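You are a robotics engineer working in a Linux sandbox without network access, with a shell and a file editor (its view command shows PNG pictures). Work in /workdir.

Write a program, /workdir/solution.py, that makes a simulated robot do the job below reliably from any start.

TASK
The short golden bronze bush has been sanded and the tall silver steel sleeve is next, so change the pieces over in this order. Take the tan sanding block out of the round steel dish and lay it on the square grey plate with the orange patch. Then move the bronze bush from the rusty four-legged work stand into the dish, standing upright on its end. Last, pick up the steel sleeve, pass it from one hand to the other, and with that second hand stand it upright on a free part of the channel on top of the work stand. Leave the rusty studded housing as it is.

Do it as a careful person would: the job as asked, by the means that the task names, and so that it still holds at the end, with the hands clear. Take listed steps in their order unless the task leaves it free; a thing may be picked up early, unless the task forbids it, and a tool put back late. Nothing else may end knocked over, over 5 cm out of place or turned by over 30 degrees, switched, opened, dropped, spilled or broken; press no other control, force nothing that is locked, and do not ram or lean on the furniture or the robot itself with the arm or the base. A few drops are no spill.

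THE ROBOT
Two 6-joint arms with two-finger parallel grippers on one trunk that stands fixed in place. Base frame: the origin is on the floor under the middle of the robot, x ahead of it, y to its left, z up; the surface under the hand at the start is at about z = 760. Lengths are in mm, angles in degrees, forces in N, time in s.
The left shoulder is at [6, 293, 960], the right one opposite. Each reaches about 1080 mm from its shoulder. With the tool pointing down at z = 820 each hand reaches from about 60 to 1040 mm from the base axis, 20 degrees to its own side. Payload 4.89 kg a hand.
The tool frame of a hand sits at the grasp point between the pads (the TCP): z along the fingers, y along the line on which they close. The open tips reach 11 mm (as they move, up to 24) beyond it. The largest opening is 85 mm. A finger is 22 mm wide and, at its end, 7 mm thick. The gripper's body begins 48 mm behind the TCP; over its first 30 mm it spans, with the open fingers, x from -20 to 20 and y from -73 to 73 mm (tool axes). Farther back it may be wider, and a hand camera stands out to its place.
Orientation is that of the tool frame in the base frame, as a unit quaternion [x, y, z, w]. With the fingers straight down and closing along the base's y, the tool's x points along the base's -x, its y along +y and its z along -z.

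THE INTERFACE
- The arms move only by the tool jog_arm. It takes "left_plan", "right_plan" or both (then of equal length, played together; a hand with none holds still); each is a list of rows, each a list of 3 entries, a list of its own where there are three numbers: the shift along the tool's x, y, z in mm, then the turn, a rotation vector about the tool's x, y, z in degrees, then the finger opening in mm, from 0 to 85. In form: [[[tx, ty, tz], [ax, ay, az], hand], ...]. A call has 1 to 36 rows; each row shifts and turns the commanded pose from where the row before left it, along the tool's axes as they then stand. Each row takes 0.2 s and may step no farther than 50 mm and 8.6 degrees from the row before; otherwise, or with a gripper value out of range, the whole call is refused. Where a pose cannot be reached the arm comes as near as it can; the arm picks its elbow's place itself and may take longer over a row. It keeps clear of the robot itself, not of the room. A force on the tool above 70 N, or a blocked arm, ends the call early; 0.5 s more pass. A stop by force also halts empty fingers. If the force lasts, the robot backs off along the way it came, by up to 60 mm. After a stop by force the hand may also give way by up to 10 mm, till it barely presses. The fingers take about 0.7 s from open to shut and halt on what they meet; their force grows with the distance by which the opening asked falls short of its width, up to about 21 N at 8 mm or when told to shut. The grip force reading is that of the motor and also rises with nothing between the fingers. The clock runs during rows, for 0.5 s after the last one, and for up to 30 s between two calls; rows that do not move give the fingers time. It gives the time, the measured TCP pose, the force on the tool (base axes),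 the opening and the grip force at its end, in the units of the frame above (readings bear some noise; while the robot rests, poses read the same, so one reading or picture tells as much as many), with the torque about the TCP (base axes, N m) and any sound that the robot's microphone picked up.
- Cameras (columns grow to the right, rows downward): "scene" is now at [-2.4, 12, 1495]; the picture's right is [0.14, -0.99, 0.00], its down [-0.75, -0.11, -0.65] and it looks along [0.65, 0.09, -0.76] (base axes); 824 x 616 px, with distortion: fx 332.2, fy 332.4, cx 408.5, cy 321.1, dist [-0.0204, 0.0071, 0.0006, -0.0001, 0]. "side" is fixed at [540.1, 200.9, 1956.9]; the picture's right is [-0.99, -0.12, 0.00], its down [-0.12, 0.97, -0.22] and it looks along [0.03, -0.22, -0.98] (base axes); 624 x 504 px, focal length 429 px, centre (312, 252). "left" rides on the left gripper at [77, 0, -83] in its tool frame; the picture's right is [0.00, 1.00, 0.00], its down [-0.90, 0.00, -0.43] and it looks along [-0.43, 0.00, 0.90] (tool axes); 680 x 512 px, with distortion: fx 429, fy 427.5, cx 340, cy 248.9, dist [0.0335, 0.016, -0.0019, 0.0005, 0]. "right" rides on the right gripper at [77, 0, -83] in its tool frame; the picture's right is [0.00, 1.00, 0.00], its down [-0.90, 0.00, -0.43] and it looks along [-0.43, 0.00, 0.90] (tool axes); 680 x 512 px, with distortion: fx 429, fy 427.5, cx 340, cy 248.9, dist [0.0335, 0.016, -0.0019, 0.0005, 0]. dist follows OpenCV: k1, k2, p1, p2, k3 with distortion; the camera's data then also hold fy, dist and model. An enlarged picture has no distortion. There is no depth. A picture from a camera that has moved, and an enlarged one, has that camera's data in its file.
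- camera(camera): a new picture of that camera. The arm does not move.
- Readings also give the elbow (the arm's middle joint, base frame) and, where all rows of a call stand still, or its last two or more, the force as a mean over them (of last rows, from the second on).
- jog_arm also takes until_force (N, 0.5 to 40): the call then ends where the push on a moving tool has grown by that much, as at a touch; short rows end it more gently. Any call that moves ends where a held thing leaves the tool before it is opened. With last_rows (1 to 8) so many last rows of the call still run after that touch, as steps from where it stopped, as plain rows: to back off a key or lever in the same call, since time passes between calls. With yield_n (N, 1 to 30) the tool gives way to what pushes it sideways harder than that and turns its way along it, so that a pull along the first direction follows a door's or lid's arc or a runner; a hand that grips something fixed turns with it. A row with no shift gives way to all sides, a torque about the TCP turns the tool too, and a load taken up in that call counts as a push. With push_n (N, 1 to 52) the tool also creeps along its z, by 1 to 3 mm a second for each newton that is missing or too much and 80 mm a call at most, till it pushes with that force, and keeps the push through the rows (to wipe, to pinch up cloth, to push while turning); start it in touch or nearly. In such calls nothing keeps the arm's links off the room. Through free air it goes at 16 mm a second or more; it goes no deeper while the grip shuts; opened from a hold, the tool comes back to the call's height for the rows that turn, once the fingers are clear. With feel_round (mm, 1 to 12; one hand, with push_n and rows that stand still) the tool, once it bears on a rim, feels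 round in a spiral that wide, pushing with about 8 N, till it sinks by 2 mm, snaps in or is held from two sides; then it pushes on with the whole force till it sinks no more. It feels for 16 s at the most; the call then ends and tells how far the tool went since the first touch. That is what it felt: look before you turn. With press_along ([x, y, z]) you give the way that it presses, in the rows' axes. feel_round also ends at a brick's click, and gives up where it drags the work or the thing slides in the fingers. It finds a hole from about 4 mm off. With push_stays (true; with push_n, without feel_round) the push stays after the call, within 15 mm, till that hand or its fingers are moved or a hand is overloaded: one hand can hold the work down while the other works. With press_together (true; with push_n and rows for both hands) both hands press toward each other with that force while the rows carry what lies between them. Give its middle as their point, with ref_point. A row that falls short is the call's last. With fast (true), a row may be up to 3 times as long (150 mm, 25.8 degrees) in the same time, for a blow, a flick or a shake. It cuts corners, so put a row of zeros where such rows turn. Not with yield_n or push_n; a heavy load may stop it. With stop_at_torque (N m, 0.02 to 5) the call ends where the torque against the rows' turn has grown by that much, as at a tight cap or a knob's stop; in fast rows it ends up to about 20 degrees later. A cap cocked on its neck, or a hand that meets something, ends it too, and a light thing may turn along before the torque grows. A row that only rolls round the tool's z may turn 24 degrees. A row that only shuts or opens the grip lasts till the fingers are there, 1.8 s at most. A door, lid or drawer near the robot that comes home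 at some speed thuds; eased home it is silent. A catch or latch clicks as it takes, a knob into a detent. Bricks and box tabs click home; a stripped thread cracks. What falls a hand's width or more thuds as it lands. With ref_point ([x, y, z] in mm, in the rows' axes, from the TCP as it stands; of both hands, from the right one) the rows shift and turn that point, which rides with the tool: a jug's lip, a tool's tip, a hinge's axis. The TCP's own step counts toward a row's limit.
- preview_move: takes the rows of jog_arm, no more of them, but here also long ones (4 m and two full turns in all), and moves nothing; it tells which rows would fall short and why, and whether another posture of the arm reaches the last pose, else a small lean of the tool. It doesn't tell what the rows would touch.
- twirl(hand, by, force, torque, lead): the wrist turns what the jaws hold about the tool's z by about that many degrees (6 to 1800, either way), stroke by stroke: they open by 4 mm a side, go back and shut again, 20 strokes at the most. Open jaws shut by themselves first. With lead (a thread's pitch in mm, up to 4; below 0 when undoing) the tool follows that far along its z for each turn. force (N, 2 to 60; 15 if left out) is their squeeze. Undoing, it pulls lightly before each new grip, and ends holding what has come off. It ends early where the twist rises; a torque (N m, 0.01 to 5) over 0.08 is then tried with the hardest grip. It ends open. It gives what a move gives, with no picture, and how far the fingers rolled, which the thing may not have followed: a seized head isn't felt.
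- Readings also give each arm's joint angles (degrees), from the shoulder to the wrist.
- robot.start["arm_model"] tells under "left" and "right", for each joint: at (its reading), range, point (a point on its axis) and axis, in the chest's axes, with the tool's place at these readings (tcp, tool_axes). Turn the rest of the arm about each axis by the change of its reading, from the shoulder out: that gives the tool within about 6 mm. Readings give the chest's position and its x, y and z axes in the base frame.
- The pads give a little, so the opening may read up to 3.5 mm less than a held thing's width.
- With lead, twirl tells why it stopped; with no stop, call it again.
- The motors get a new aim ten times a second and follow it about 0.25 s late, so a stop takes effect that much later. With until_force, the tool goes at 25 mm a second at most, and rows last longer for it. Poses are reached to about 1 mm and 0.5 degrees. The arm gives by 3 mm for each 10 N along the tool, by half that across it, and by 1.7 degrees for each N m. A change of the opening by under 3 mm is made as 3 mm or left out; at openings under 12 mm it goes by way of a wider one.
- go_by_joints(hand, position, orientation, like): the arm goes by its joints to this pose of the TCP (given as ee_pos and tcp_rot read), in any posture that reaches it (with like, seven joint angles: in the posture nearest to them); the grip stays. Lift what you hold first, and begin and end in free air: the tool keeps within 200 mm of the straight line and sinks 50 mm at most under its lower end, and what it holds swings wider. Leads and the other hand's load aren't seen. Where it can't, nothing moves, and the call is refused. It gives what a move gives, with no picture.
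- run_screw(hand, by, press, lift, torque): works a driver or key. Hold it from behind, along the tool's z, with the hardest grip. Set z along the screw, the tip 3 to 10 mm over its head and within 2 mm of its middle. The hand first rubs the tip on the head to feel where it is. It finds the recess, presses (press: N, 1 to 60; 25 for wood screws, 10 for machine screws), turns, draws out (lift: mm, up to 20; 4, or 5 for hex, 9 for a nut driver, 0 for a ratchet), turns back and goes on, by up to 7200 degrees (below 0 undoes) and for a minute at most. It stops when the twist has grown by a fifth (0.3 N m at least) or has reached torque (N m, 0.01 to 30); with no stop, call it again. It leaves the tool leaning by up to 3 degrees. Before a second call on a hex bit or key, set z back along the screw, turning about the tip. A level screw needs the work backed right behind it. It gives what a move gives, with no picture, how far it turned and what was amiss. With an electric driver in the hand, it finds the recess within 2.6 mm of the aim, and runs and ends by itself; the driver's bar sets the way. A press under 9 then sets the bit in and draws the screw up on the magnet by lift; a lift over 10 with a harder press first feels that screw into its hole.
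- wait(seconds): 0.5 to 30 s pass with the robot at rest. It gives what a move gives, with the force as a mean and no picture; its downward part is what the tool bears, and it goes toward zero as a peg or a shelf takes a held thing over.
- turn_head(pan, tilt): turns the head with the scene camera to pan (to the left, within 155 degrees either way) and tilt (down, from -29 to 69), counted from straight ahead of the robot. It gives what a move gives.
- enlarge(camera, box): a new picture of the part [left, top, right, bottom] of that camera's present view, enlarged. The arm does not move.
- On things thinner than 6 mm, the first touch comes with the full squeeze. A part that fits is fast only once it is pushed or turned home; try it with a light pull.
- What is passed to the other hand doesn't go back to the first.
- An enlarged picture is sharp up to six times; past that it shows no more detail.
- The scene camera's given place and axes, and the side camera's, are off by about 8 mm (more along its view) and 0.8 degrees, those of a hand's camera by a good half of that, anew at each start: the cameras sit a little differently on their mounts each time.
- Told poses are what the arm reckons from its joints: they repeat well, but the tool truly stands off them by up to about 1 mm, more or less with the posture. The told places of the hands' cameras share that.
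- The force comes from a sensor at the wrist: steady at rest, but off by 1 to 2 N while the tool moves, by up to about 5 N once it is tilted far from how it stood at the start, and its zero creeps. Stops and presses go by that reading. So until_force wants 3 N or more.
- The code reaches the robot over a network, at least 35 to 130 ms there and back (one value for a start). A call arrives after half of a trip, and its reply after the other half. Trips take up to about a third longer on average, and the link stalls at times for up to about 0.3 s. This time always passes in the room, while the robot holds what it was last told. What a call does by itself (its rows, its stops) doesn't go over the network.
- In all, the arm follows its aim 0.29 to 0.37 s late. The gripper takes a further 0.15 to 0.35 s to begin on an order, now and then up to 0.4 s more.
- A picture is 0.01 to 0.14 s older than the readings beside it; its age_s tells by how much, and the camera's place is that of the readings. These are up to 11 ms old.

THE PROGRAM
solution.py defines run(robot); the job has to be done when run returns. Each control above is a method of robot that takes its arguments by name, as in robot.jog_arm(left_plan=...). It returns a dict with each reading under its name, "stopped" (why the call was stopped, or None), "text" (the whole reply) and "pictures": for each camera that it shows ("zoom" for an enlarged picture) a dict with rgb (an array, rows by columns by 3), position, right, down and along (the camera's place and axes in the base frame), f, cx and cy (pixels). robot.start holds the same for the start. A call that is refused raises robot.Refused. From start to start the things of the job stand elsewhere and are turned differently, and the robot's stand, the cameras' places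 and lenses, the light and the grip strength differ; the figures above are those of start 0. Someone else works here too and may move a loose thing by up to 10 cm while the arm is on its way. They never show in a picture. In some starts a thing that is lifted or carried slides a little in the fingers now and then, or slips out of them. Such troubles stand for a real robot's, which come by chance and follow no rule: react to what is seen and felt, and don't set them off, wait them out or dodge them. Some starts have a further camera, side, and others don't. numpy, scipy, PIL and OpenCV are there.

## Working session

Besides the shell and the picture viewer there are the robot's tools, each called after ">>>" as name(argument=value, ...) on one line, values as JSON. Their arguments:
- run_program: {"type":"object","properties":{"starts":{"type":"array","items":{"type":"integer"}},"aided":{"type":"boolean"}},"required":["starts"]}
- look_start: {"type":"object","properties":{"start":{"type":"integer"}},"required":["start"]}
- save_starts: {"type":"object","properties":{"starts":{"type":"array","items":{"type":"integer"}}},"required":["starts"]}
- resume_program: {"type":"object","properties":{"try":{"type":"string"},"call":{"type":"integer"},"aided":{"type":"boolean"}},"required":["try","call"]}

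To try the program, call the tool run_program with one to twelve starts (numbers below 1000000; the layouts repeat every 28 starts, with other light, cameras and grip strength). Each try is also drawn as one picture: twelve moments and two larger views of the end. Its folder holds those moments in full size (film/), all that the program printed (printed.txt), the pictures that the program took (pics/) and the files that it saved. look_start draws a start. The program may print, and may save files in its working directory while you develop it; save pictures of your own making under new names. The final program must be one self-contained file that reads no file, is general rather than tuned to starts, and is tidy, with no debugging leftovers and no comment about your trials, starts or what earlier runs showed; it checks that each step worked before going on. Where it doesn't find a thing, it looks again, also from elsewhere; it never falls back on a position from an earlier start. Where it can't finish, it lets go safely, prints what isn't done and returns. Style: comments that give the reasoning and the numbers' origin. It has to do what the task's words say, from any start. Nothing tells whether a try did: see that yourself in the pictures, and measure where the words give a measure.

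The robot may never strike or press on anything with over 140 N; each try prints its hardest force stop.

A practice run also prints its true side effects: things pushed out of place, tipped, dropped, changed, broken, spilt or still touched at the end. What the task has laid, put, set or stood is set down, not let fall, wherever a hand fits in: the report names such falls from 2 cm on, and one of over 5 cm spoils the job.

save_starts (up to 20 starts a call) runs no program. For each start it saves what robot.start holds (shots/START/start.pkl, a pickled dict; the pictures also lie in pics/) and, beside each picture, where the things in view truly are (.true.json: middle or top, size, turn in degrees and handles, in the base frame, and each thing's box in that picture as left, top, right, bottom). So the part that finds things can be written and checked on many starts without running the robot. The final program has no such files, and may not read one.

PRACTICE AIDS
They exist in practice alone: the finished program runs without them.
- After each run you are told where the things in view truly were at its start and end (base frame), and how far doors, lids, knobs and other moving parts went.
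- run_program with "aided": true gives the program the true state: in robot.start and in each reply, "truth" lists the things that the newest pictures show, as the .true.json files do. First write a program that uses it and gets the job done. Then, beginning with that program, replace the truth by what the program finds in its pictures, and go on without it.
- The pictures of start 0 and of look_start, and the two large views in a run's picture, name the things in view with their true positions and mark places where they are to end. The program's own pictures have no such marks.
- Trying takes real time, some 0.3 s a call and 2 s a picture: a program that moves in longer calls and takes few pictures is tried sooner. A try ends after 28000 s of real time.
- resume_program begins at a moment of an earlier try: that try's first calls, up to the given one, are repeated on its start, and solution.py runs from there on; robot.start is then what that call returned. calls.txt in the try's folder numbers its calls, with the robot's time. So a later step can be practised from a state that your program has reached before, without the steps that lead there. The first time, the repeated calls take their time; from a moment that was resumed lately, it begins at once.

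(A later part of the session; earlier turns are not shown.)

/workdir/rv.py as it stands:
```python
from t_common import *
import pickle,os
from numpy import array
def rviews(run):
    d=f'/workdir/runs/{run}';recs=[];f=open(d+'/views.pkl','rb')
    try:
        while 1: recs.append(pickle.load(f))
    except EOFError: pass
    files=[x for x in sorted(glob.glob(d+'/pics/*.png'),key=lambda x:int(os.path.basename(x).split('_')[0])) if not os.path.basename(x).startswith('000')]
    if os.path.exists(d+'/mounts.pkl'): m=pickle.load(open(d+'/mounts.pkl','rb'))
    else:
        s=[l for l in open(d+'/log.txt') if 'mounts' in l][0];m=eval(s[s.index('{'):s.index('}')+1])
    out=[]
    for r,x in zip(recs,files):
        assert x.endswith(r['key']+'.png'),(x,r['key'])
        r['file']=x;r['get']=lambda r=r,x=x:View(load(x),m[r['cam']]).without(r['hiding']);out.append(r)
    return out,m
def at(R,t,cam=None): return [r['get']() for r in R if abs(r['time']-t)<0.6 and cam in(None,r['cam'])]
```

```bash
cd /workdir && cat src/e_room.py
```

```text
# ---------------------------------------------------------------------------------- planning

BARRED = 1e4       # the cost of what can't be done
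RUN_UP = 110       # a hand comes to a thing, and leaves it, along its fingers by this much
ALL_WAYS, BOTH_WAYS = np.arange(-180, 180, 10), np.array([0, 180])

# `load` is the thing in the tool's axes once the hand has risen by `hoist`; `width` is what the
# fingers close on.
Grip = namedtuple("Grip", "cost arm pose opening width load hoist")
# Where a thing is to go: what bears it (None for the bench), how high its foot comes in, and
# whether it is to stand (lean 0) or to lie (90).
Place = namedtuple("Place", "support spot hover lean", defaults=[0])


def crowding(gaps):
    """The cost of the gaps to the obstacles (last axis). The model is good to about 2 mm, so the
    cost is steep under 10 mm, with a long tail that keeps the hands off things where they can be."""
    gaps = np.maximum(gaps, -5)
    return (100 * np.exp(-gaps / 5) + 4 * np.exp(-gaps / 30)).sum(-1) + BARRED * (gaps.min(-1) < 1)


def strain(arm, poses):
    """The cost of an awkward posture, and of a forearm that swings out past the surveyed bench."""
    _, joints, slack = arm.joints(poses)
    return (30 * np.exp(-np.maximum(slack, 0) / 25) + BARRED * (slack < 0)
            + 0.15 * np.maximum(np.abs(joints[2][..., 1]) - 480, 0))


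def tilt_for(load, lean=0):
    """The tilt at which the hand holds its load at that lean; None for a tube held by its ends."""
    x, y, z = load.axes[:, 2]
    return None if abs(y) > 0.7 else wrapped(2 * (np.degrees(np.arctan2(x, z)) + lean)) / 2


def holds(thing, height):
    """The ways to take a thing: a point of it, that point in the tool's axes, the hand's headings,
    the width to close on, and a surcharge. A standing tube is taken `height` above its middle."""
    shape, centre = thing.shape, thing.centre
    if shape is BLOCK:  # across its width, with the tips 6 or 13 mm short of its underside
        axis = thing.axes[:, 0]
        return [(centre + off * axis, (0, 0, depth), bearing(axis) + BOTH_WAYS, 62, 0.6 * abs(off) + shallow)
                for off in (0, -18, 18, -36, 36) for depth, shallow in ((10, 0), (17, 25))]
    axis = thing.axes[:, 2] * np.copysign(1, thing.axes[2, 2])
    width, along = 2 * shape.radius, bearing(axis) + BOTH_WAYS
    if thing.lean() < UPRIGHT:
        ways = [(centre + height * axis, (0, 0, 8), ALL_WAYS, width, 0)]
        if shape is BUSH:  # by its wall, a finger in the bore, where there is no room round it
            ways += [(centre + (shape.end - 8) * axis, (0, side * (shape.radius + shape.bore) / 2, 16),
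                      ALL_WAYS, shape.radius - shape.bore, 25) for side in (-1, 1)]
        return ways
    ways = [(centre, (0, 0, 11), along, width, 0)]  # held by its middle, it doesn't swing
    if shape is SLEEVE:  # held near an end, it swings between the pads until it hangs
        ways += [(centre + off * axis, (0, 0, 11), along, width, 60 - 0.5 * abs(off))
                 for off in (58, 40, -58, -40)[:4 if thing.lean() > 80 else 2]]
    else:
        ways += [(centre + off * axis, (0, 0, 13), along, width, 20) for off in (-12, 12)]
        if thing.lean() > 70:  # by its ends, only to bring it into the open
            ways += [(centre + 6 * UP, (0, 0, 8), along + 90, 2 * shape.end, 0)]
    return ways


def as_held(thing, point, pose):
    """How a thing taken at that point will sit in the hand, and how far the hand must rise first."""
    axes, centre, axis, hoist = tool_axes(pose), thing.centre, thing.axes[:, 2], 0
    if thing.shape is SLEEVE and thing.lean() >= UPRIGHT and (point != centre).any():
        off = (point - centre) @ axis
        centre, axis = point - abs(off) * UP, np.sign(off) * UP
        hoist = thing.centre[2] + 10 - (centre[2] - SLEEVE.end)  # clear of whatever it lay on
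    x, y, z = axis @ axes
    # The flat pads square it up.
    squared = turned(0, 0, -90 * np.sign(y)) if abs(y) > 0.7 else turned(0, np.degrees(np.arctan2(x, z)))
    return Thing(thing.shape, (centre - pose[:3]) @ axes, squared), hoist


def cheapest_profile(track, levels, prices):
    """The level for each pose of a track, from the first pose's height to the last one's, and the
    total of the prices (by pose and level, for each mm) along the way."""
    low, high = np.sort(np.indices((len(levels),) * 2), axis=0)
    total, origins = np.where(levels == track[0, 2], 0, np.inf), []
    for k in range(1, len(track)):
        summed = np.r_[0, np.cumsum(prices[k - 1] + prices[k]) / 2]
        onward = np.linalg.norm((track[k] - track[k - 1]) * (1, 1, 0, 2, 2))
        stride = np.hypot(onward, levels[high] - levels[low])
        through = total[:, None] + stride * (summed[high + 1] - summed[low]) / (high + 1 - low)
        origins.append(through.argmin(0))
        total = through.min(0)
    chosen = [int(np.argmax(levels == track[-1, 2]))]
    for origin in origins[::-1]:
        chosen.insert(0, origin[chosen[0]])
    return chosen, total[chosen[-1]]


class Room:
    """What is known of the bench, and the choice of grips and routes in it."""

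    CELL = 5.0  # the grid of the maps

    def __init__(self, arms):
        self.arms = arms
        self.things = {}  # by shape, all but what a hand holds
        self.failed = []  # the poses at which a try has gone wrong
        self.heights = self.fence = self.clutter = self.bare = None

    def map_bench(self, views):
        """Maps the heights, and the distance from the wall and the gate on the right. Both begin
        where the bench ends, so the arms keep 30 mm inside a fence round the bench that was seen.
        The fence also takes in the robot, and the open room ahead and to the left."""
        self.heights = height_map(views, self.CELL / 2)[::2, ::2].T
        parts, _ = ndimage.label(ndimage.binary_opening(self.heights <= 10))
        bench = np.argwhere(parts == np.bincount(parts[parts > 0]).argmax())
        posts = (np.array([(-300, -680), (-300, 900), (1300, 900), (1300, 0)]) - AREA[:2]) / self.CELL
        hull = cv2.convexHull(np.vstack([bench, posts])[:, ::-1].astype(np.int32))
        inside = cv2.fillConvexPoly(np.zeros(parts.shape, np.uint8), hull, 1)
        self.fence = ndimage.distance_transform_edt(inside, sampling=self.CELL) - 30

    def map_clutter(self):
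        """Maps the distance from all else that is on the bench, and from its edges."""
        cells = np.argwhere(np.ones(self.heights.shape)) * self.CELL + AREA[:2]
        known = np.any([thing.distance(np.insert(cells, 2, thing.centre[2] - 10, axis=1)) < 30
                        for thing in self.things.values()], axis=0).reshape(self.heights.shape)
        # The opening drops stray matches, and the closing fills in what has no texture.
        tops = ndimage.grey_opening(np.where(known, 0, np.nan_to_num(self.heights)), 3)
        tops = ndimage.grey_closing(tops, 5)
        filled = (np.arange(0, 300, self.CELL) <= tops[..., None]) & (tops[..., None] > 10)
        filled[0, 0, 0] = True  # a distance needs something to count from
        self.clutter = ndimage.distance_transform_edt(~filled, sampling=self.CELL).astype(np.float32)
        bench = ndimage.binary_closing((self.heights <= 10) | known, iterations=3)
        bare = ndimage.binary_fill_holes(bench) & (tops <= 10)
        self.bare = ndimage.distance_transform_edt(bare, sampling=self.CELL)

    def lookup(self, grid, points):
        cells = np.rint((points - (*AREA[:2], BENCH))[..., :grid.ndim] / self.CELL).astype(int)
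        return grid[tuple(np.moveaxis(np.clip(cells, 0, np.array(grid.shape) - 1), -1, 0))]

    def gaps(self, balls, arm=None, without=()):
        """The gap between each set of balls and each obstacle: the bench, the fence, the clutter,
        the things but those `without`, and the arm other than `arm`."""
        points, radii = balls[..., :3].reshape(-1, 3), balls[..., 3]
        distances = [points[:, 2] - BENCH + 4]  # heights are surer than the rest
        distances += [self.lookup(grid, points) for grid in (self.fence, self.clutter) if grid is not None]
        distances += [thing.distance(points) for thing in self.things.values() if thing.shape not in without]
        for other in self.arms:
            if arm and other is not arm:
                body = other.body()
                near = ((points > body[:, :3].min(0) - 150) & (points < body[:, :3].max(0) + 150)).all(1)
                distances.append(np.full(len(points), 150.0))
                distances[-1][near] = (cdist(points[near], body[:, :3]) - body[:, 3]).min(1)
        return np.stack([(d.reshape(radii.shape) - radii).min(-1) for d in distances], -1)

    def cost(self, arm, poses, own, lift=0, without=(), alone=False):
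        """The cost of coming to each pose along the fingers and, with `lift`, from above."""
        ways = [backed(poses, k * RUN_UP) for k in (0, 0.1, 0.25, 0.5, 1)]
        ways += [raised(poses, k * lift) for k in (0.3, 1) if lift]
        cost = strain(arm, np.array(ways)).max(0)
        able = cost < BARRED
        if able.any():
            gaps = self.gaps(arm.balls(np.array(ways)[:, able], own), None if alone else arm, without)
            cost[able] += crowding(gaps.min(0))
        for pose in self.failed:  # what has failed once is tried another way, if there is one
            cost += 60 * np.exp(-((wrapped(poses - pose) / (30, 30, 30, 15, 15)) ** 2).sum(-1))
        return cost

    def grips(self, arm, thing, height, tilt):
        """All grips of a thing, the best first. `tilt` is the hand's best once the thing is upright."""
        grips = []
        for point, inside, headings, width, surcharge in holds(thing, height):
            poses = poses_at(point, np.array(inside, float), headings, range(-75, 76, 5))
            rooms = (17,) if width < 10 else (14, 26, 45)  # a wall leaves only its bore for a finger
            for opening in {min(width + room, WIDEST) for room in rooms}:
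                costs = self.cost(arm, poses, gripper_balls(opening, width), lift=40)
                for pose, cost in zip(poses[costs < BARRED], costs[costs < BARRED]):
                    load, hoist = as_held(thing, point, pose)
                    final = np.r_[pose[:4], pose[4] if tilt_for(load) is None else tilt_for(load)]
                    cost += surcharge + 0.3 * abs(final[4] - tilt)
                    cost += 150 * (tool_axes(final)[2] @ load.axes[:, 2] < -0.7)  # the other end up
                    cost += 0.03 * abs(arm.unwound(pose)[3] - arm.joints(pose)[0])
                    grips.append(Grip(cost, arm, pose, opening, width, load, hoist))
        return sorted(grips, key=lambda grip: grip.cost)

    def poses_for(self, grip, place, headings):
        """Poses that put the load's foot on the place's spot."""
        tilt = tilt_for(grip.load, place.lean)
        tilt = grip.pose[4] if tilt is None else tilt
        axes = tool_axes(np.r_[place.spot, 0, tilt]) @ grip.load.axes
        return poses_at(Thing(grip.load.shape, place.spot, axes).resting(place.spot).centre,
                        grip.load.centre, headings, [tilt])

    def setting(self, grip, place, headings=ALL_WAYS):
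        """The cost and the pose of the best way to set a load down there and let it go."""
        poses = self.poses_for(grip, place, headings)
        costs = self.cost(grip.arm, poses, gripper_balls(grip.opening, grip.width), lift=place.hover,
                          without=[grip.load.shape], alone=True)
        taken_at = grip.arm.unwound(grip.pose)[3]
        costs += 0.03 * np.abs([grip.arm.unwound(pose)[3] - taken_at for pose in poses])
        costs += BARRED * (tilt_for(grip.load) is None and not place.lean)
        return costs.min(), poses[costs.argmin()]

    def open_spots(self, shape):
        """Spots on the bench within the reach of both hands, and the risk of each: what falls
        there may roll to an edge or against another thing, or a try has failed there before."""
        spots = square(300, 40) * (0.6, 1.1, 0) + (590, 60, BENCH)
        room = np.min([self.lookup(self.bare, spots)]  # at the foot, and at the height of the stand's frame
                      + [thing.distance(spots + height * UP) for height in (10, 185)
                         for other, thing in self.things.items() if other is not shape], axis=0)
        spots, room = spots[room > 45], room[room > 45]
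        return spots, 100 * np.exp(-room / 60) + sum(
            30 * np.exp(-np.linalg.norm(spots[:, :2] - pose[:2], axis=1) / 60) for pose in self.failed)

    def spare_place(self, thing):
        spots, risks = self.open_spots(thing.shape)
        if not len(spots):
            raise Stuck("no part of the bench is free")
        costs = risks + 0.05 * np.linalg.norm(spots - thing.centre, axis=1)
        return Place(None, spots[costs.argmin()], 25)

    def meeting(self, grip, taker, tilt, drop, goal):
        """The giver's pose for the best hand-over on the way to the goal. The taker comes at `tilt`
        from 150 degrees round, `drop` lower: that leaves 15 mm between the hands."""
        giver, own = grip.arm, gripper_balls(WIDEST, grip.width)
        spots, risks = self.open_spots(SLEEVE)
        costs = risks + 0.06 * cdist(spots, [grip.pose[:3], goal]).sum(1)
        best = BARRED, None
        for k in np.argsort(costs)[:40]:
            gives = self.poses_for(grip, Place(None, spots[k] + 35 * UP, 0), range(-180, 180, 15))
            takes = raised(gives, -drop) + (0, 0, 0, 150 * giver.side, 0)
            takes[:, 4] = tilt
            total = costs[k] + sum(self.cost(arm, poses, own, without=[SLEEVE], alone=True)
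                                   for arm, poses in ((giver, gives), (taker, takes)))
            total += 0.1 * np.abs(wrapped(gives[:, 3] + 75 * giver.side))  # each from its own side
            if total.min() < best[0]:
                best = total.min(), gives[total.argmin()]
        if best[1] is None:
            raise Stuck("there is no room for the hands to meet")
        return best[1]

    def prices(self, arm, grid, gap, load, cruise):
        """What each mm of a route costs at these poses.

        An empty hand goes high, over anything that may have been moved. A load goes with its foot
        at `cruise` wherever it can, so that it has little way to fall, and round things rather
        than over them.
        """
        prices = 1.0 + 300 * (gap < -4) + 300 * (arm.joints(grid)[2] < -6)
        if not load:
            return prices + (np.maximum(60 - gap, 0) / 12) ** 2 + np.maximum(1020 - grid[..., 2], 0) / 50
        balls = load.balls()
        foot = grid[..., 2] + (tool_axes(grid[:, :1])[..., 2, :] @ balls[:, :3].T - balls[:, 3]).min(-1)
        wanted = 30 if load.shape is SLEEVE else 18  # the sleeve's foot swings with any tilt
        return (prices + (np.maximum(wanted - gap, 0) * 6 / wanted) ** 2
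                + np.maximum((foot - cruise) / 40, (cruise - foot) / 4)
                + np.maximum(80 - self.lookup(self.bare, grid[..., :3]), 0) / 25)

    def route(self, arm, start, goal, own, load=None, cruise=0.0):
        """Poses, a row apart, from start to goal: the cheapest of five bends in plan, each with
        its best profile in height."""
        start, goal = arm.unwound(start), arm.unwound(goal)
        way, ends, without = goal - start, (start[2], goal[2]), [load.shape] if load else []
        levels = np.arange(BENCH + 10, 1320, 12.0)
        levels = np.unique(np.r_[levels[np.abs(levels[:, None] - ends).min(1) > 3], ends])
        count = int(max(np.linalg.norm(way[:2]), 3 * np.abs(way[3:]).max()) / 22) + 4
        share = np.r_[0, np.linspace(0, 1, count), 1]  # the ends twice, to rise and sink on the spot
        best = np.inf, None
        for bend in (0, -70, 70, -150, 150):
            track = start + np.outer(share, way)
            track[:, :3] += np.outer(bend * np.sin(np.pi * share), turned(bearing(way))[:, 1])
            track[[0, -1], 2] = ends
            grid = np.repeat(track[:, None], len(levels), axis=1)
            grid[..., 2] = levels
            gap = self.gaps(arm.balls(grid, own), arm, without).min(-1)
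            chosen, total = cheapest_profile(track, levels, self.prices(arm, grid, gap, load, cruise))
            path = np.arange(len(track)), chosen
            if total < best[0]:
                best = total, grid[path]
            if bend == 0 and not load and (gap[path] > 40).all():
                break  # nothing is in the way
        return self.paced(arm, best[1], own, without, 28 if load else 45)

    def paced(self, arm, corners, own, without, longest):
        """Cuts a path into rows. The arm lags and so rounds corners by about a third of a row;
        therefore no row is longer than the gap where it is."""
        strides = np.linalg.norm(np.diff(corners, axis=0) * (1, 1, 1, 5, 5), axis=1)
        marks = np.r_[0, np.cumsum(strides + 1e-6)]
        fine = np.linspace(0, marks[-1], int(marks[-1] / 4) + 2)
        path = np.column_stack([np.interp(fine, marks, column) for column in corners.T])
        gap = self.gaps(arm.balls(path, own), arm, without).min(-1)
        if gap.min() < min(gap[0], 0) - 4:
            raise Setback(f"there is no clear way for the {arm.name} hand")
        rows = np.cumsum((fine[1] - fine[0]) / np.clip(ndimage.minimum_filter1d(gap, 5), 5, longest))
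        ticks = np.linspace(rows[0], rows[-1], int(rows[-1] - rows[0]) + 2)[1:]
        return np.column_stack([np.interp(ticks, rows, column) for column in path.T])
```

```bash
cd /workdir && cat src/a_head.py src/d_arm.py
```

```text
"""Changes the work pieces over: sanding block to the plate, bush to the dish, sleeve to the stand.

The program first surveys the bench. That calibrates the cameras against each other, maps the
clutter, and finds the things of the job by fitting their outlines to the pictures. Each grip and
each route is then chosen for its clearance in that model. A thing is watched until the fingers
close on it, carried low, set down by touch and looked at again. Whatever has been moved, has
slipped or doesn't rest as it should is searched for and fetched anew.

Lengths are in mm, angles in degrees, forces in N. A pose of a hand is (x, y, z, heading, tilt):
the fingers lean by `tilt` from straight down toward `heading` and close along a level line.
"""
import copy
import itertools
from collections import namedtuple

import cv2
import numpy as np
from scipy import ndimage
from scipy.optimize import least_squares, minimize
from scipy.spatial.distance import cdist
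from scipy.spatial.transform import Rotation

EAST, NORTH, UP = np.eye(3)
BENCH = 760.0                          # the height of the bench top, from the robot's data
AREA = (280.0, -760.0, 1160.0, 680.0)  # x and y from, x and y to: all that the hands can reach
WIDEST = 85.0                          # the grippers' largest opening
UPRIGHT = 6                            # a smaller lean is the error of a fit: no tube can rest so

# A score is the share of an outline that lies on edges. Shade and weak contrast can hide half of a
# true outline, and a stray edge can cover a third of a false one. SURE lies between the two; FAIR
# is enough for a thing that is just where it was expected.
SURE, FAIR = 0.36, 0.27


class Setback(Exception):
    """A try went wrong in a way that a new look and another try can mend."""


class Stuck(Exception):
    """The job can't be finished."""


def unit(v):
    return v / np.maximum(np.linalg.norm(v, axis=-1, keepdims=True), 1e-9)


def wrapped(angle):
    return (angle + 180) % 360 - 180


def bearing(v):
    return np.degrees(np.arctan2(v[..., 1], v[..., 0]))


def turned(yaw, pitch=0.0, roll=0.0):
    return Rotation.from_euler("ZYX", [yaw, pitch, roll], degrees=True).as_matrix()


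def square(reach, step):
    """Level shifts on a grid, up to `reach` either way."""
    ticks = np.arange(step / 2 - reach, reach, step)
    return np.array([(x, y, 0.0) for x in ticks for y in ticks])


# -------------------------------------------------------------------------------------- arms

CAMERA_AT, CAMERA_AIM = np.array([77.0, 0, -83]), np.array([-0.43, 0, 0.90])  # in the tool's axes


def tool_axes(poses):
    heading, tilt = np.radians(poses[..., 3]), np.radians(poses[..., 4])
    z = np.stack([np.sin(tilt) * np.cos(heading), np.sin(tilt) * np.sin(heading), -np.cos(tilt)], -1)
    y = np.stack([-np.sin(heading), np.cos(heading), 0 * heading], -1)
    return np.stack([np.cross(y, z), y, z], -1)


def pose_of(position, axes):
    heading = bearing(axes[:, 1]) - 90
    tilt = np.degrees(np.arctan2(axes[:, 2] @ turned(heading)[:, 0], -axes[2, 2]))
    return np.r_[position, heading, tilt]


def poses_at(point, inside, headings, tilts):
    """Poses of all headings and tilts that have the point at `inside` in the tool's axes."""
    poses = np.array([(*point, heading, tilt) for heading in headings for tilt in tilts], float)
    poses[:, :3] -= tool_axes(poses) @ inside
    return poses


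def backed(poses, distance):
    return np.concatenate([poses[..., :3] - distance * tool_axes(poses)[..., 2], poses[..., 3:]], -1)


def raised(poses, height):
    return poses + (0, 0, height, 0, 0)


def gripper_balls(opening, closed):
    """Balls that fill the gripper, with the fingers as long as they get at the opening `closed`."""
    h = opening / 2
    tip = np.sqrt(57.15 ** 2 - (closed / 2 - 4.7) ** 2) - 31.9  # they swing on 57 mm links: 11 to 25 mm
    balls = [(0, 0, -68, 20), (0, 0, -105, 38), (0, 0, -135, 40), (0, 0, -165, 42), (0, 0, -200, 44),
             (77, 0, -90, 26), (48, 0, -112, 16)]  # the body and the camera
    for side in (-1, 1):
        balls += [(x, side * (h + 3.5), tip - back, 4) for x in (-7, 0, 7) for back in (4, 12, 21, 31)]
        balls += [(0, side * (h + 8), tip - back, 8) for back in (20, 32)]
        balls += [(0, side * y, z, 13) for y, z in ((h + 11, tip - 44), (h + 20, tip - 54),
                                                    (h / 2 + 40, tip / 2 - 70), (60, -87))]
        balls += [(x, side * y, z, 10) for x in (-10, 10)
                  for y, z in ((h / 2 + 12, -58), (12, -60), (35, -80))]
    return np.array(balls, float)


class Arm:
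    """One arm: its model, its moves and what it holds (`load`, a Thing in the tool's axes)."""

    def __init__(self, robot, readings, name):
        self.robot, self.readings, self.name = robot, readings, name
        self.side = 1 if name == "left" else -1
        self.base = np.array([60.0, 420 * self.side, 960])  # as the links below: from arm_model
        self.opening, self.load, self.load_width = WIDEST, None, 0.0

    def frame(self):
        return (np.array(self.readings[self.name + "_ee_pos"], float),
                Rotation.from_quat(self.readings[self.name + "_tcp_rot"]).as_matrix())

    def pose(self):
        return self.unwound(pose_of(*self.frame()))

    def width(self):
        return float(np.clip(self.readings[self.name + "_gripper_width"], 0, WIDEST))

    def emptied(self):
        """Whether the fingers, which keep squeezing, have gone on past the load's width."""
        return bool(self.load) and self.width() < self.load_width - 3

    def held(self):
        position, axes = self.frame()
        return Thing(self.load.shape, position + axes @ self.load.centre, axes @ self.load.axes)

    def hold(self, thing):
        position, axes = self.frame()
        self.load = Thing(thing.shape, (thing.centre - position) @ axes, axes.T @ thing.axes)

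    def joints(self, poses):
        """The arm's bearing, its joints from the wrist to the shoulder, and the slack: about how
        many mm the tool is from the end of the reach, a joint's stop or the arm's own links."""
        axes = tool_axes(poses)
        wrist = poses[..., :3] - 242 * axes[..., 2]
        out = wrist - self.base
        radius = np.hypot(out[..., 0], out[..., 1])
        angle = np.radians(bearing(out)) + self.side * np.arcsin(133.3 / np.maximum(radius, 134))
        across = np.stack([-np.sin(angle), np.cos(angle), 0 * angle], -1)
        link = unit(np.cross(axes[..., 2], across))
        knuckle = wrist - 99.7 * link
        end = knuckle + 133.3 * self.side * across
        span = np.linalg.norm(end - self.base, axis=-1, keepdims=True)
        way = (end - self.base) / span
        forward = np.clip((span ** 2 + 425 ** 2 - 392.2 ** 2) / (2 * span), -425, 425)
        elbow = self.base + forward * way + np.sqrt(425 ** 2 - forward ** 2) * np.cross(way, across)
        sideways = self.side * np.degrees(np.arcsin(np.clip((axes[..., 2] * across).sum(-1), -1, 1)))
        roll = np.degrees(np.arccos(np.clip(-(link * axes[..., 0]).sum(-1), -1, 1)))
        # The limits are those that preview_move tells of; a degree counts as 3 mm. Sideways, the hand
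        # meets its own forearm on one side, and the wrist locks on the other.
        slack = np.min([805 - span[..., 0], span[..., 0] - 250, radius - 230, wrist[..., 0] - 170,
                        3 * (52 - sideways), 3 * (70 + sideways), 3 * (168 - roll)], axis=0)
        inward = -138 * self.side * across
        return np.degrees(angle), (wrist, knuckle, end, elbow, elbow + inward, self.base + inward), slack

    def unwound(self, pose):
        """The heading counted so that turning to it doesn't pass the wrist's stop."""
        ahead = self.joints(pose)[0]
        return np.r_[pose[:3], ahead + wrapped(pose[3] - ahead), pose[4]]

    def balls(self, poses, own, whole=False):
        """At each pose, the balls `own` (in the tool's axes) and those of the wrist and forearm,
        or of the whole arm."""
        joints = self.joints(poses)[1]
        links = [(2, 50), (3, 50), (8 if whole else 4, 45)] + [(3, 80), (8, 58)] * whole  # balls, radius
        limb = [(joints[k] + (joints[k + 1] - joints[k]) * i / n, r)
                for k, (n, r) in enumerate(links) for i in range(n + whole)]
        hand = poses[..., None, :3] + own[:, :3] @ np.swapaxes(tool_axes(poses), -1, -2)
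        centres = np.concatenate([hand, np.stack([centre for centre, _ in limb], -2)], -2)
        radii = np.broadcast_to(np.r_[own[:, 3], [r for _, r in limb]], centres.shape[:-1])
        return np.concatenate([centres, radii[..., None]], -1)

    def body(self):
        return self.balls(self.pose(), gripper_balls(self.width(), self.width()), whole=True)

    def jog(self, rows, **options):
        """Plays rows, 36 to a call. Returns whether a touch ended them; a lost load is a Setback."""
        for first in range(0, len(rows), 36):
            reply = self.robot.jog_arm(**{self.name + "_plan": rows[first:first + 36]}, **options)
            self.readings.update(reply)
            why = reply["stopped"] or ""
            if "left the tool" in why or self.emptied():
                raise Setback("what was held has slipped out of the fingers")
            if why:
                return True
        return False

    def follow(self, poses, **options):
        """Goes through the poses, a row each. Returns whether a touch ended the move."""
        position, axes = self.frame()
        rows = []
        for pose in poses:
            shift, turn = pose[:3] - position, Rotation.from_matrix(axes.T @ tool_axes(pose))
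            # A row may step by 50 mm and 8.6 degrees at most.
            parts = int(max(np.linalg.norm(shift) / 48, np.degrees(turn.magnitude()) / 8.3)) + 1
            part = Rotation.from_rotvec(turn.as_rotvec() / parts)
            for _ in range(parts):
                rows.append([(shift / parts @ axes).tolist(), part.as_rotvec(degrees=True).tolist(),
                             self.opening])
                axes = axes @ part.as_matrix()
            position = pose[:3]
        if self.jog(rows, **options):
            return True
        reached, turned_to = self.frame()
        if np.linalg.norm(reached - position) > 8 or np.abs(turned_to - axes).max() > 0.08:
            raise Setback(f"the {self.name} hand fell short of its aim")
        return False

    def go(self, pose, step, **options):
        """A straight move in rows of `step` mm; a degree counts as 4 mm, as it does at the wrist."""
        start = self.pose()
        way = self.unwound(pose) - start
        rows = int(max(np.linalg.norm(way[:3]), 4 * np.abs(way[3:]).max()) / step) + 1
        return self.follow(start + np.outer(np.arange(1, rows + 1) / rows, way), **options)

    def fingers(self, opening):
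        self.opening = float(opening)
        self.jog([[[0, 0, 0], [0, 0, 0], self.opening]] * 2)
```

```bash
cd /workdir && sed -n 258,312p src/f_job.py; cat e11.py; cat e12.py; cat build.sh; cat ed.py
```

```text
        views = self.bench_views()
        for shape in (STAND, DISH, PLATE, BLOCK, BUSH, SLEEVE):
            thing = self.things[shape]
            seen = (self.tracked(views, thing)
                    or self.tracked([self.head_view(thing.centre, shape.bound + 70)], thing))
            if not seen or np.linalg.norm(seen.centre - thing.centre) > 9:  # less may be the head's error
                self.relocate(shape, views)

    # Moving

    def travel(self, arm, goal):
        own = gripper_balls(arm.width(), arm.width())
        if arm.follow(self.room.route(arm, arm.pose(), goal, own)):
            raise Setback(f"the {arm.name} arm met something on its way")

    def carry(self, arm, goal, cruise):
        """Takes a load along. While the sleeve is low, it may slide down to the bench and still be
        between the pads. So there the hand goes slowly and stops when the weight comes off it,
        rather than drag the sleeve over."""
        arm.go(raised(arm.pose(), 18), 5)  # takes up the weight first
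        shape, own = arm.load.shape, np.vstack([gripper_balls(arm.width(), arm.width()), arm.load.balls()])
        route = self.room.route(arm, arm.pose(), goal, own, arm.load, cruise)
        low = BENCH + 90 + arm.pose()[2] - arm.held().foot() if shape is SLEEVE else 0
        for guarded, poses in itertools.groupby(route, lambda pose: pose[2] < low):
            if arm.follow(list(poses), **({"until_force": 6} if guarded else {})):
                self.check_load(arm)
                held = arm.held()
                if held.lean() < 10 and held.foot() < BENCH + 8:  # it stands up to a lean of 13
                    self.release(arm, Place(None, np.r_[held.centre[:2], BENCH], 0))
                raise Setback(f"the {shape.name} slid in the fingers or touched something")

    def park(self, arm):
        goal = np.array(PARKED[arm.name], float)
        if np.abs(arm.pose() - goal).max() > 5:
            self.travel(arm, goal)
        if arm.opening != WIDEST:
            arm.fingers(WIDEST)

    def make_way(self, but=None):
        """Parks the empty hands, first the one that is farther out."""
        for arm in sorted(self.arms, key=lambda arm: arm.side * arm.pose()[1]):
            if arm is not but and not arm.load:
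                self.park(arm)

    def grasp(self, grip):
        """Comes to a thing in short guarded stages, sees after each that it is still there, and
        closes on it. No stage is long enough to push the sleeve over, should it have been moved."""
        arm, shape = grip.arm, grip.load.shape
        self.travel(arm, backed(grip.pose, RUN_UP))
        if arm.opening != grip.opening:
            arm.fingers(grip.opening)
        pose = grip.pose
        try:
            for stage in (RUN_UP, 80, 52, 26, 0):
                if stage < RUN_UP and arm.go(backed(pose, stage), 5, until_force=6):
from rp import *
import time
run='027_start38'
base=[(STAND,(951,40,965),15),(DISH,(580,-1,774),0),(PLATE,(510,-329,774),62),(SLEEVE,(404,348,845),0),(BLOCK,(510,-335,789),90)]
def go(th,sd,arms_,h,tilt,final=True,drop=()):
    room,arms,setp=mkroom(run,[b for b in base if b[0] is not th[0] and b[0] not in drop]+[th],{})
    st=room.things[STAND]; room.things[HOUSING]=Thing(HOUSING,st.placed(np.array([16,-45,72.])),st.axes@turned(0,24))
    j=Job.__new__(Job); j.room=room; j.things=room.things; j.set_down={th[0]} if sd else set()
    t=time.process_time(); thing=room.things[th[0]]
    grips=[g for k in arms_ for g in room.grips(arms[k],thing,h,tilt)]; t1=time.process_time()
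    g,p=j.plan(thing,grips,final); c,pose=room.setting(g,p)
    print(th[0].name,th[1:],sd,len(grips),'->',g.arm.name,f'{g.cost:.0f}+{c:.0f}',g.pose,g.width,p.support and p.support.name,p.spot,p.lean,pose[3:],f'{t1-t:.1f}+{time.process_time()-t1:.1f}s')
for sd in (0,1):
  for c,yaw in (((697,37.6,784.5),20),((750,10,784.5),20),((758,16,784.5),50),((758,16,784.5),230)):
    go((BUSH,c,yaw,90),sd,(0,1),11,35)
go((BUSH,(933,107,990),0),0,(0,1),11,35)
go((BLOCK,(580,0,793),90),0,(0,1),0,-15)
go((SLEEVE,(600,200,845),0),0,(0,),8,70)
go((SLEEVE,(600,200,780),30,90),0,(0,),8,70)
go((SLEEVE,(600,200,780),30,90),0,(0,1),54,45,False)
go((SLEEVE,(600,200,780),120,90),1,(0,1),54,45,False)
from t_common import *
import os,pickle
def files(run): return [x for x in sorted(glob.glob(f'runs/{run}/pics/*.png'),key=lambda x:int(os.path.basename(x).split('_')[0])) if not os.path.basename(x).startswith('000')]
def t_(t): return f"{t.centre} lean{t.lean():.0f} yaw{bearing(t.axes[:,0]):.1f} s{t.score:.2f}"
def setup(run):
    fs=files(run); V=[pic(f) for f in fs[1:11]]
    m,n=calibrate(V,[v.cam for v in V]); 
    return fs,V,m,n
if __name__=='__main__':
    fs,V,m,n=setup('028_start116'); print(m,n)
    ims=[]
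    for sel in (fs[11:14],fs[14:19]):
        W=[pic(f,m) for f in sel]
        stand=fit(W,Thing(STAND,(951,90,965),turned(15)),spins=[UP]); print(t_(stand))
        along=stand.axes[:,1]; shifts=np.outer(range(-127,127,3),along)
        hs=[]
        for k in (-1,1):
            seed=Thing(HOUSING,stand.placed(np.array([k*HOUSING_OFF,0,HOUSING_TOP])),stand.axes@turned(0,k*HOUSING_LEAN))
            h=fit(W,search(W,[seed],shifts,3)[0],[along]); print(k,t_(h),stand.local(h.centre)); hs.append(h)
            f=fit(W,h,np.eye(3),h.axes.T[:2],(6,3,1)); print('  free',t_(f),stand.local(f.centre),f.axes[:,2]@stand.axes*100)
        h=max(hs,key=lambda h:h.score)
        ims+=[np.maximum(draw(v,[stand,h],crop=(h.centre,130),size=480),draw(v,[f],(255,0,0),crop=(h.centre,130),size=480)) for v in W]
    mont(ims,4,'o.png')
#!/bin/sh
cd /workdir; cat src/*.py > solution.py
[ "$1" = final ] || cat dbg.py $1 >> solution.py
python -m pyflakes solution.py 2>/dev/null; python -c "import ast;ast.parse(open('solution.py').read())"
A,B,C,D,E_,F=['/workdir/src/'+x for x in('a_head.py','b_view.py','c_shapes.py','d_arm.py','e_room.py','f_job.py')]
def sub(f,a,b):
    s=open(f).read(); assert s.count(a)==1,(f,a,s.count(a)); open(f,'w').write(s.replace(a,b))
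def between(f,a,b,new):
    s=open(f).read(); assert s.count(a)==1,(a,s.count(a)); i=s.index(a); j=s.index(b,i); open(f,'w').write(s[:i]+new+s[j:])
```

```bash
cd /workdir && cat src/c_shapes.py; ls; ls runs 2>/dev/null | tail -30
```

```text
# ------------------------------------------------------------------------------------ things
# An outline is a list of points with the step to the next one. A skin is a list of points with
# the range of warmth to be seen there. A solid is a function that gives the distance from it.

def line(a, b, n):
    a, b = np.array(a, float), np.array(b, float)
    return np.c_[a + np.outer((np.arange(n) + 0.5) / n, b - a), np.tile((b - a) / n, (n, 1))]


def arc(radius, z, n, middle=0.0, half=np.pi, centre=(0, 0)):
    angle = middle + half * ((2 * np.arange(n) + 1) / n - 1)
    c, s, step = np.cos(angle), np.sin(angle), 2 * half * radius / n
    return np.c_[centre[0] + radius * c, centre[1] + radius * s, np.full(n, z),
                 -step * s, step * c, np.zeros(n)]


def rectangle(x, y, z, corner=0):
    return np.vstack([line((s * x, corner - y, z), (s * x, y - corner, z), 10) for s in (-1, 1)]
                     + [line((corner - x, s * y, z), (x - corner, s * y, z), 10) for s in (-1, 1)])


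def painted(points, warmth):
    return np.c_[points[:, :3], np.tile(warmth, (len(points), 1))]


def box(*ranges):
    middle, half = np.mean(ranges, axis=1), np.ptp(ranges, axis=1) / 2

    def distance(points):
        out = np.abs(points - middle) - half
        return np.linalg.norm(np.maximum(out, 0), axis=1) + np.minimum(out.max(axis=1), 0)
    return distance


def ring(radii, heights):
    section = box(radii, heights)
    return lambda points: section(np.c_[np.hypot(points[:, 0], points[:, 1]), points[:, 2]])


class Shape:
    """A thing's looks and bulk. `bound` is a radius round it, `balls` fill one that is carried."""

    def __init__(self, name, bound, solids, edges=None, hues=None, balls=None):
        self.name, self.bound, self.solids = name, bound, solids
        self.edges, self.hues, self.balls = edges, hues, balls

    def outline(self, eye):
        return self.edges

    def skin(self, eye):
        return self.hues

    def edge_on(self, eye):
        """The block's outline is its top face; from low down that is a line, and fits any line."""
        return self is BLOCK and eye[2] < 0.35 * np.linalg.norm(eye)


class Tube(Shape):
    """A tube round the z axis; its outline depends on where it is seen from."""

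    def __init__(self, name, radius, bore, length, side_hue, rim_hue):
        self.radius, self.bore, self.end = radius, bore, length / 2
        self.side_hue, self.rim_hue = side_hue, rim_hue
        balls = [(*p[:3], 9) for z in np.linspace(9 - self.end, self.end - 9, int(length / 25) + 1)
                 for p in arc(radius - 9, z, 6)]
        super().__init__(name, np.hypot(radius, self.end), [ring((bore, radius), (-self.end, self.end))],
                         balls=np.array(balls))

    def outline(self, eye):
        near, facing = np.copysign(self.end, eye[2]), np.arctan2(eye[1], eye[0])
        half = np.arccos(self.radius / max(np.hypot(eye[0], eye[1]), self.radius))
        parts = [arc(self.radius, -near, 8, facing, half)]
        if abs(eye[2]) > self.end:
            parts += [arc(self.radius, near, 20), arc(self.bore, near, 16)]
        else:
            parts += [arc(self.radius, near, 12, facing, half)]
        for angle in (facing - half, facing + half):
            flank = self.radius * np.cos(angle), self.radius * np.sin(angle)
            parts.append(line((*flank, -near), (*flank, near), int(self.end / 5) + 3))
        return np.vstack(parts)

    def skin(self, eye):
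        near, facing = np.copysign(self.end, eye[2]), np.arctan2(eye[1], eye[0])
        parts = [painted(arc(self.radius, k * near, 3, facing, 1.2), self.side_hue) for k in (-0.6, 0, 0.6)]
        if abs(eye[2]) > self.end + 0.3 * np.hypot(eye[0], eye[1]):
            parts.append(painted(arc((self.radius + self.bore) / 2, near, 8), self.rim_hue))
        return np.vstack(parts)


# The sizes and hues are measured on the parts themselves. The bench's warmth is 0.3 to 0.45.
BRONZE, RUST, STEEL, CORK = (0.7, 1.7), (0.5, 1.7), (-0.2, 0.36), (0.35, 0.8)
BUSH = Tube("bronze bush", 24.5, 20, 50, side_hue=BRONZE, rim_hue=(0.45, 1.6))
SLEEVE = Tube("steel sleeve", 20, 10, 170, side_hue=(-0.2, 0.55), rim_hue=STEEL)  # mirrors the bench
BLOCK = Shape(
    "sanding block", 65, [box((-55, 55), (-31, 31), (-15, 15))],
    edges=rectangle(54.5, 30.5, 14, 4), hues=painted(rectangle(42, 20, 15)[::3], CORK),
    balls=np.array(list(itertools.product(np.linspace(-45, 45, 6), (-21, 0, 21), (-5, 5), [10]))))

# The plate, the dish and the stand have their origin in the middle of the face that bears things.
PLATE_TOP, DISH_FLOOR, CHANNEL_FLOOR = BENCH + 14, BENCH + 14, BENCH + 205
PLATE = Shape(
    "grey plate", 97, [box((-68, 68), (-68, 68), (-14, 0))],
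    edges=np.vstack([rectangle(68, 68, 0, 12)]
                    + [arc(4, 0, 8, centre=hole) for hole in itertools.product((-55.5, 55.5), repeat=2)]),
    hues=np.vstack([painted(arc(60, 0, 12), (-0.2, 0.24)), painted(arc(15, 0, 6), RUST)]))
DISH = Shape(
    "steel dish", 83, [ring((-66, 66), (-14, 0)), ring((63, 71), (-8, 14)), ring((69, 77), (12, 29))],
    edges=arc(75, 28, 48), hues=painted(arc(62, 16, 16), STEEL))

# The stand's x runs across the channel, from its low wall to its high one.
CHANNEL_END = 127
STAND = Shape(
    "work stand", 300,
    [box((-56, -45), (-128, 128), (-5, 44)), box((-55, 55), (-128, 128), (-5, 0)),  # low wall, floor
     box((51, 60), (-128, 128), (-5, 28)), box((56, 68), (-128, 128), (25, 61)),    # high wall
     box((-119, 152), (-145, 138), (-33, -5))]                                      # frame, then legs
    + [box(x, y, (-205, -5)) for x in ((-119, -88), (121, 152)) for y in ((-145, -113), (107, 138))],
    edges=np.vstack([
        line((-116, -140, -6), (-117, 137, -6), 16), line((-116, -100, -32), (-117, 100, -32), 12),  # frame
        line((-89, -110, -5), (-89, 110, -5), 14), line((-118, 137, -7), (152, 139, -6), 16),
        line((-118, -144, -4), (-50, -144, -4), 5),
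        line((-49, -126, 43), (-49, 127, 43), 16), line((-55, -126, -5), (-56, 127, -5), 16),  # low wall
        line((-55, 127, -5), (-49, 127, 43), 4), line((-55, -128, -5), (-47, -126, 43), 4),
        line((63, 20, 60), (64, 128, 60), 8), line((53, 128, 0), (62, 128, 58), 4),  # high wall
        line((-118, 134, -35), (-115, 134, -205), 10), line((-118, 107, -35), (-116, 107, -205), 10),  # legs
        line((-114, -141, -35), (-114, -141, -205), 10)]),
    hues=painted(np.vstack([line((-52, -110, 20), (-52, 110, 20), 8),
                            line((-103, -120, -5), (-103, 120, -5), 8)]), RUST))

# The housing has its origin in its top flange; the second solid covers the studs. It is wider than
# the channel, so it rests aslant on one wall: these sizes give the height, offset and lean to fit from.
HOUSING_TOP, HOUSING_OFF, HOUSING_LEAN = 73, 17, 25
HOUSING = Shape(
    "studded housing", 80, [ring((-55, 55), (-54, 1)), ring((-44, 44), (0, 22))],
    edges=np.vstack([arc(52, 0, 40)] + [arc(52, z, 20, np.pi, 1.4) for z in (-9, -44)]),
    hues=painted(arc(45, 0, 12), (0.3, 1.7)))


class Thing:
    """A shape in a place, with the score that the pictures gave it there."""

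    def __init__(self, shape, centre, axes, score=0.0):
        self.shape, self.centre, self.axes, self.score = shape, np.array(centre, float), axes, score

    def local(self, points):
        return (points - self.centre) @ self.axes

    def placed(self, points):
        return self.centre + points @ self.axes.T

    def shifted(self, shift, score=0.0):
        return Thing(self.shape, self.centre + shift, self.axes, score)

    def lean(self):
        """The angle from upright, whichever end is up."""
        return np.degrees(np.arccos(min(1.0, abs(self.axes[2, 2]))))

    def succeeding(self, last):
        """A tube that was `last` elsewhere, with z toward the end that was its top. The ends look
        alike, but one that has toppled has its top away from where it stood."""
        if self.lean() < 60:
            top = UP
        else:
            top = self.centre - last.centre if last.lean() < 60 else last.axes[:, 2]
        sign = np.copysign(1, top @ self.axes[:, 2])
        return Thing(self.shape, self.centre, self.axes * (1, sign, sign), self.score)

    def balls(self):
        return np.c_[self.placed(self.shape.balls[:, :3]), self.shape.balls[:, 3]]

    def foot(self):
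        """The height of a carried shape's lowest point."""
        rise = np.abs(self.axes[2])
        if isinstance(self.shape, Tube):
            return self.centre[2] - self.shape.end * rise[2] - self.shape.radius * np.hypot(*rise[:2])
        return self.centre[2] - rise @ (self.shape.balls[-1, :3] + self.shape.balls[-1, 3])

    def resting(self, spot):
        """The thing as it is turned, with its foot on that spot."""
        return self.shifted(spot - (*self.centre[:2], self.foot()))

    def distance(self, points):
        """From each point to the thing; beyond 120 mm a lower bound will do."""
        local = self.local(points)
        result = np.sqrt(np.einsum("ij,ij->i", local, local)) - self.shape.bound
        near = result < 120
        result[near] = np.min([solid(local[near]) for solid in self.shape.solids], axis=0)
        return result

    def in_sight(self, views):
        return sum(view.evidence(self, np.zeros((1, 3)), 3.0)[1, 0] for view in views)

    def scores(self, views, grain, shifts=np.zeros((1, 3)), doubt=0.05):
        """For each shift, the share of the outline on edges. It is lessened by wrong hues, by
        `doubt` where few views show the thing, and where no view shows half of it."""
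        evidence = np.reshape([view.evidence(self, shifts, grain) for view in views], (-1, 4, len(shifts)))
        on_edge, outline, on_hue, skin = evidence.sum(axis=0)
        enough = np.minimum(2 * (evidence[:, 1].max(axis=0, initial=0) + doubt), 1)
        return enough * on_edge / (outline + doubt) * (0.25 + 0.75 * (on_hue + 0.05) / (skin + 0.05))


def search(views, seeds, shifts, grain, keep=1):
    """The best distinct places among all shifts of all seeds."""
    hits = []
    for seed in seeds:
        scores = seed.scores(views, grain, shifts, doubt=0.4)
        hits.append(seed.shifted(shifts[scores.argmax()], scores.max()))
    kept = []
    for hit in sorted(hits, key=lambda hit: -hit.score):
        if len(kept) < keep and all(np.linalg.norm(hit.centre - other.centre) > 15
                                    or np.abs(hit.axes - other.axes).max() > 0.4 for other in kept):
            kept.append(hit)
    return kept


def fit(views, thing, slides=(EAST, NORTH), spins=(), grains=(3.0, 1.0)):
    """Refines a place, by shifts along `slides` and turns about `spins`, from coarse to fine."""
    slides, spins = np.reshape(slides, (-1, 3)), np.reshape(spins, (-1, 3))

    def moved(x):
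        turn = Rotation.from_rotvec(x[len(slides):] @ spins / thing.shape.bound)  # x is mm at its edge
        return Thing(thing.shape, thing.centre + x[:len(slides)] @ slides, turn.as_matrix() @ thing.axes)

    x = np.zeros(len(slides) + len(spins))
    corners = np.vstack([np.eye(len(x)), np.full(len(x), -1 / len(x))])
    for grain in grains:
        x = minimize(lambda x: -moved(x).scores(views, grain)[0], x, method="Nelder-Mead",
                     options=dict(initial_simplex=x + 0.7 * grain * corners, xatol=grain / 8, fatol=1,
                                  maxfev=50 * len(x))).x
    best = moved(x)
    best.score = best.scores(views, 2.0)[0]
    return best
aid1_body.py
aud.py
ba.py
build.sh
cmp.py
dbg.py
e1.py
e10.py
e11.py
e12.py
e13.py
e2.py
e3.py
e4.py
e5.py
e6.py
e7.py
e8.py
e9.py
ed.py
ev.sh
ex_head.py
geo.py
h0.txt
h1.txt
inj.py
inj_move.py
inj_now.py
kin.py
lg.sh
mkinj.sh
mm.py
mont.py
mounts.pkl
o.png
o2.png
pics
plan0.py
rp.py
runs
rv.py
shots
solution.py
src
src_v1
src_v2
src_v3
src_v4
src_v5
src_v6
start0
t1.py
t2.py
t3.py
t4.py
t_cal.py
t_col.py
t_common.py
t_find.py
t_st.py
t_stand.py
t_stand2.py
tab.py
tidy_f.py
x25.npy
023_start9
024_start24
024_start26
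025_start26
026_start26
027_start26
027_start38
027_start45
027_start54
028_start112
028_start113
028_start114
028_start115
028_start116
028_start117
028_start118
028_start119
028_start120
028_start121
029_start116
029_start122
029_start123
029_start124
029_start125
029_start126
029_start127
029_start128
029_start129
029_start130
030_start125
```

```bash
cd /workdir && cat rp.py | head -40; cat runs/029_start125/printed.txt | head -60; ls runs/029_start125 | head -20; grep -n "jog_arm" runs/029_start125/calls.txt | sed -n 60,75p | cut -c1-220
```

```text
from rv import *
def mkroom(run, things, poses):
    rd={}
    def setp(n,p,w=85):
        p=np.array(p,float); rd[n+'_ee_pos']=p[:3]; rd[n+'_tcp_rot']=Rotation.from_matrix(tool_axes(p)).as_quat(); rd[n+'_gripper_width']=w
    for n,p in {**PARKED,**poses}.items(): setp(n,p)
    arms=[Arm(None,rd,n) for n in('left','right')]
    room=Room(arms); c,room.bare,room.fence=pickle.load(open(f'/workdir/runs/{run}/clutter.pkl','rb'))
    room.clutter=np.repeat(c.astype(np.float32),2,axis=2)
    for sh,c,yaw,*lean in things: room.things[sh]=Thing(sh,c,turned(yaw,*lean))
    return room,arms,setp
Trying again: the bronze bush isn't where it was.
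Trying again: the left hand got no proper hold of the bronze bush.
Trying again: the left hand fell short of its aim.
Trying again: what was held has slipped out of the fingers.
Trying again: the left hand fell short of its aim.
Trying again: what was held has slipped out of the fingers.
Trying again: the left hand fell short of its aim.
Trying again: what was held has slipped out of the fingers.
Trying again: the left hand got no proper hold of the bronze bush.
Done: the block is on the plate, the bush in the dish and the sleeve on the channel.
calls.txt
film
film.png
pics
printed.txt
solution.py
114:114 241.2 s jog_arm
116:116 246.2 s jog_arm
117:117 247.9 s jog_arm
118:118 252.5 s jog_arm
119:119 256.9 s jog_arm
120:120 258.4 s jog_arm
123:123 273.3 s jog_arm
125:125 280.7 s jog_arm
127:127 289.3 s jog_arm
128:128 291.6 s jog_arm
130:130 295.4 s jog_arm
133:133 301.9 s jog_arm
135:135 304.0 s jog_arm
137:137 306.2 s jog_arm
139:139 308.3 s jog_arm
141:141 310.4 s jog_arm
```

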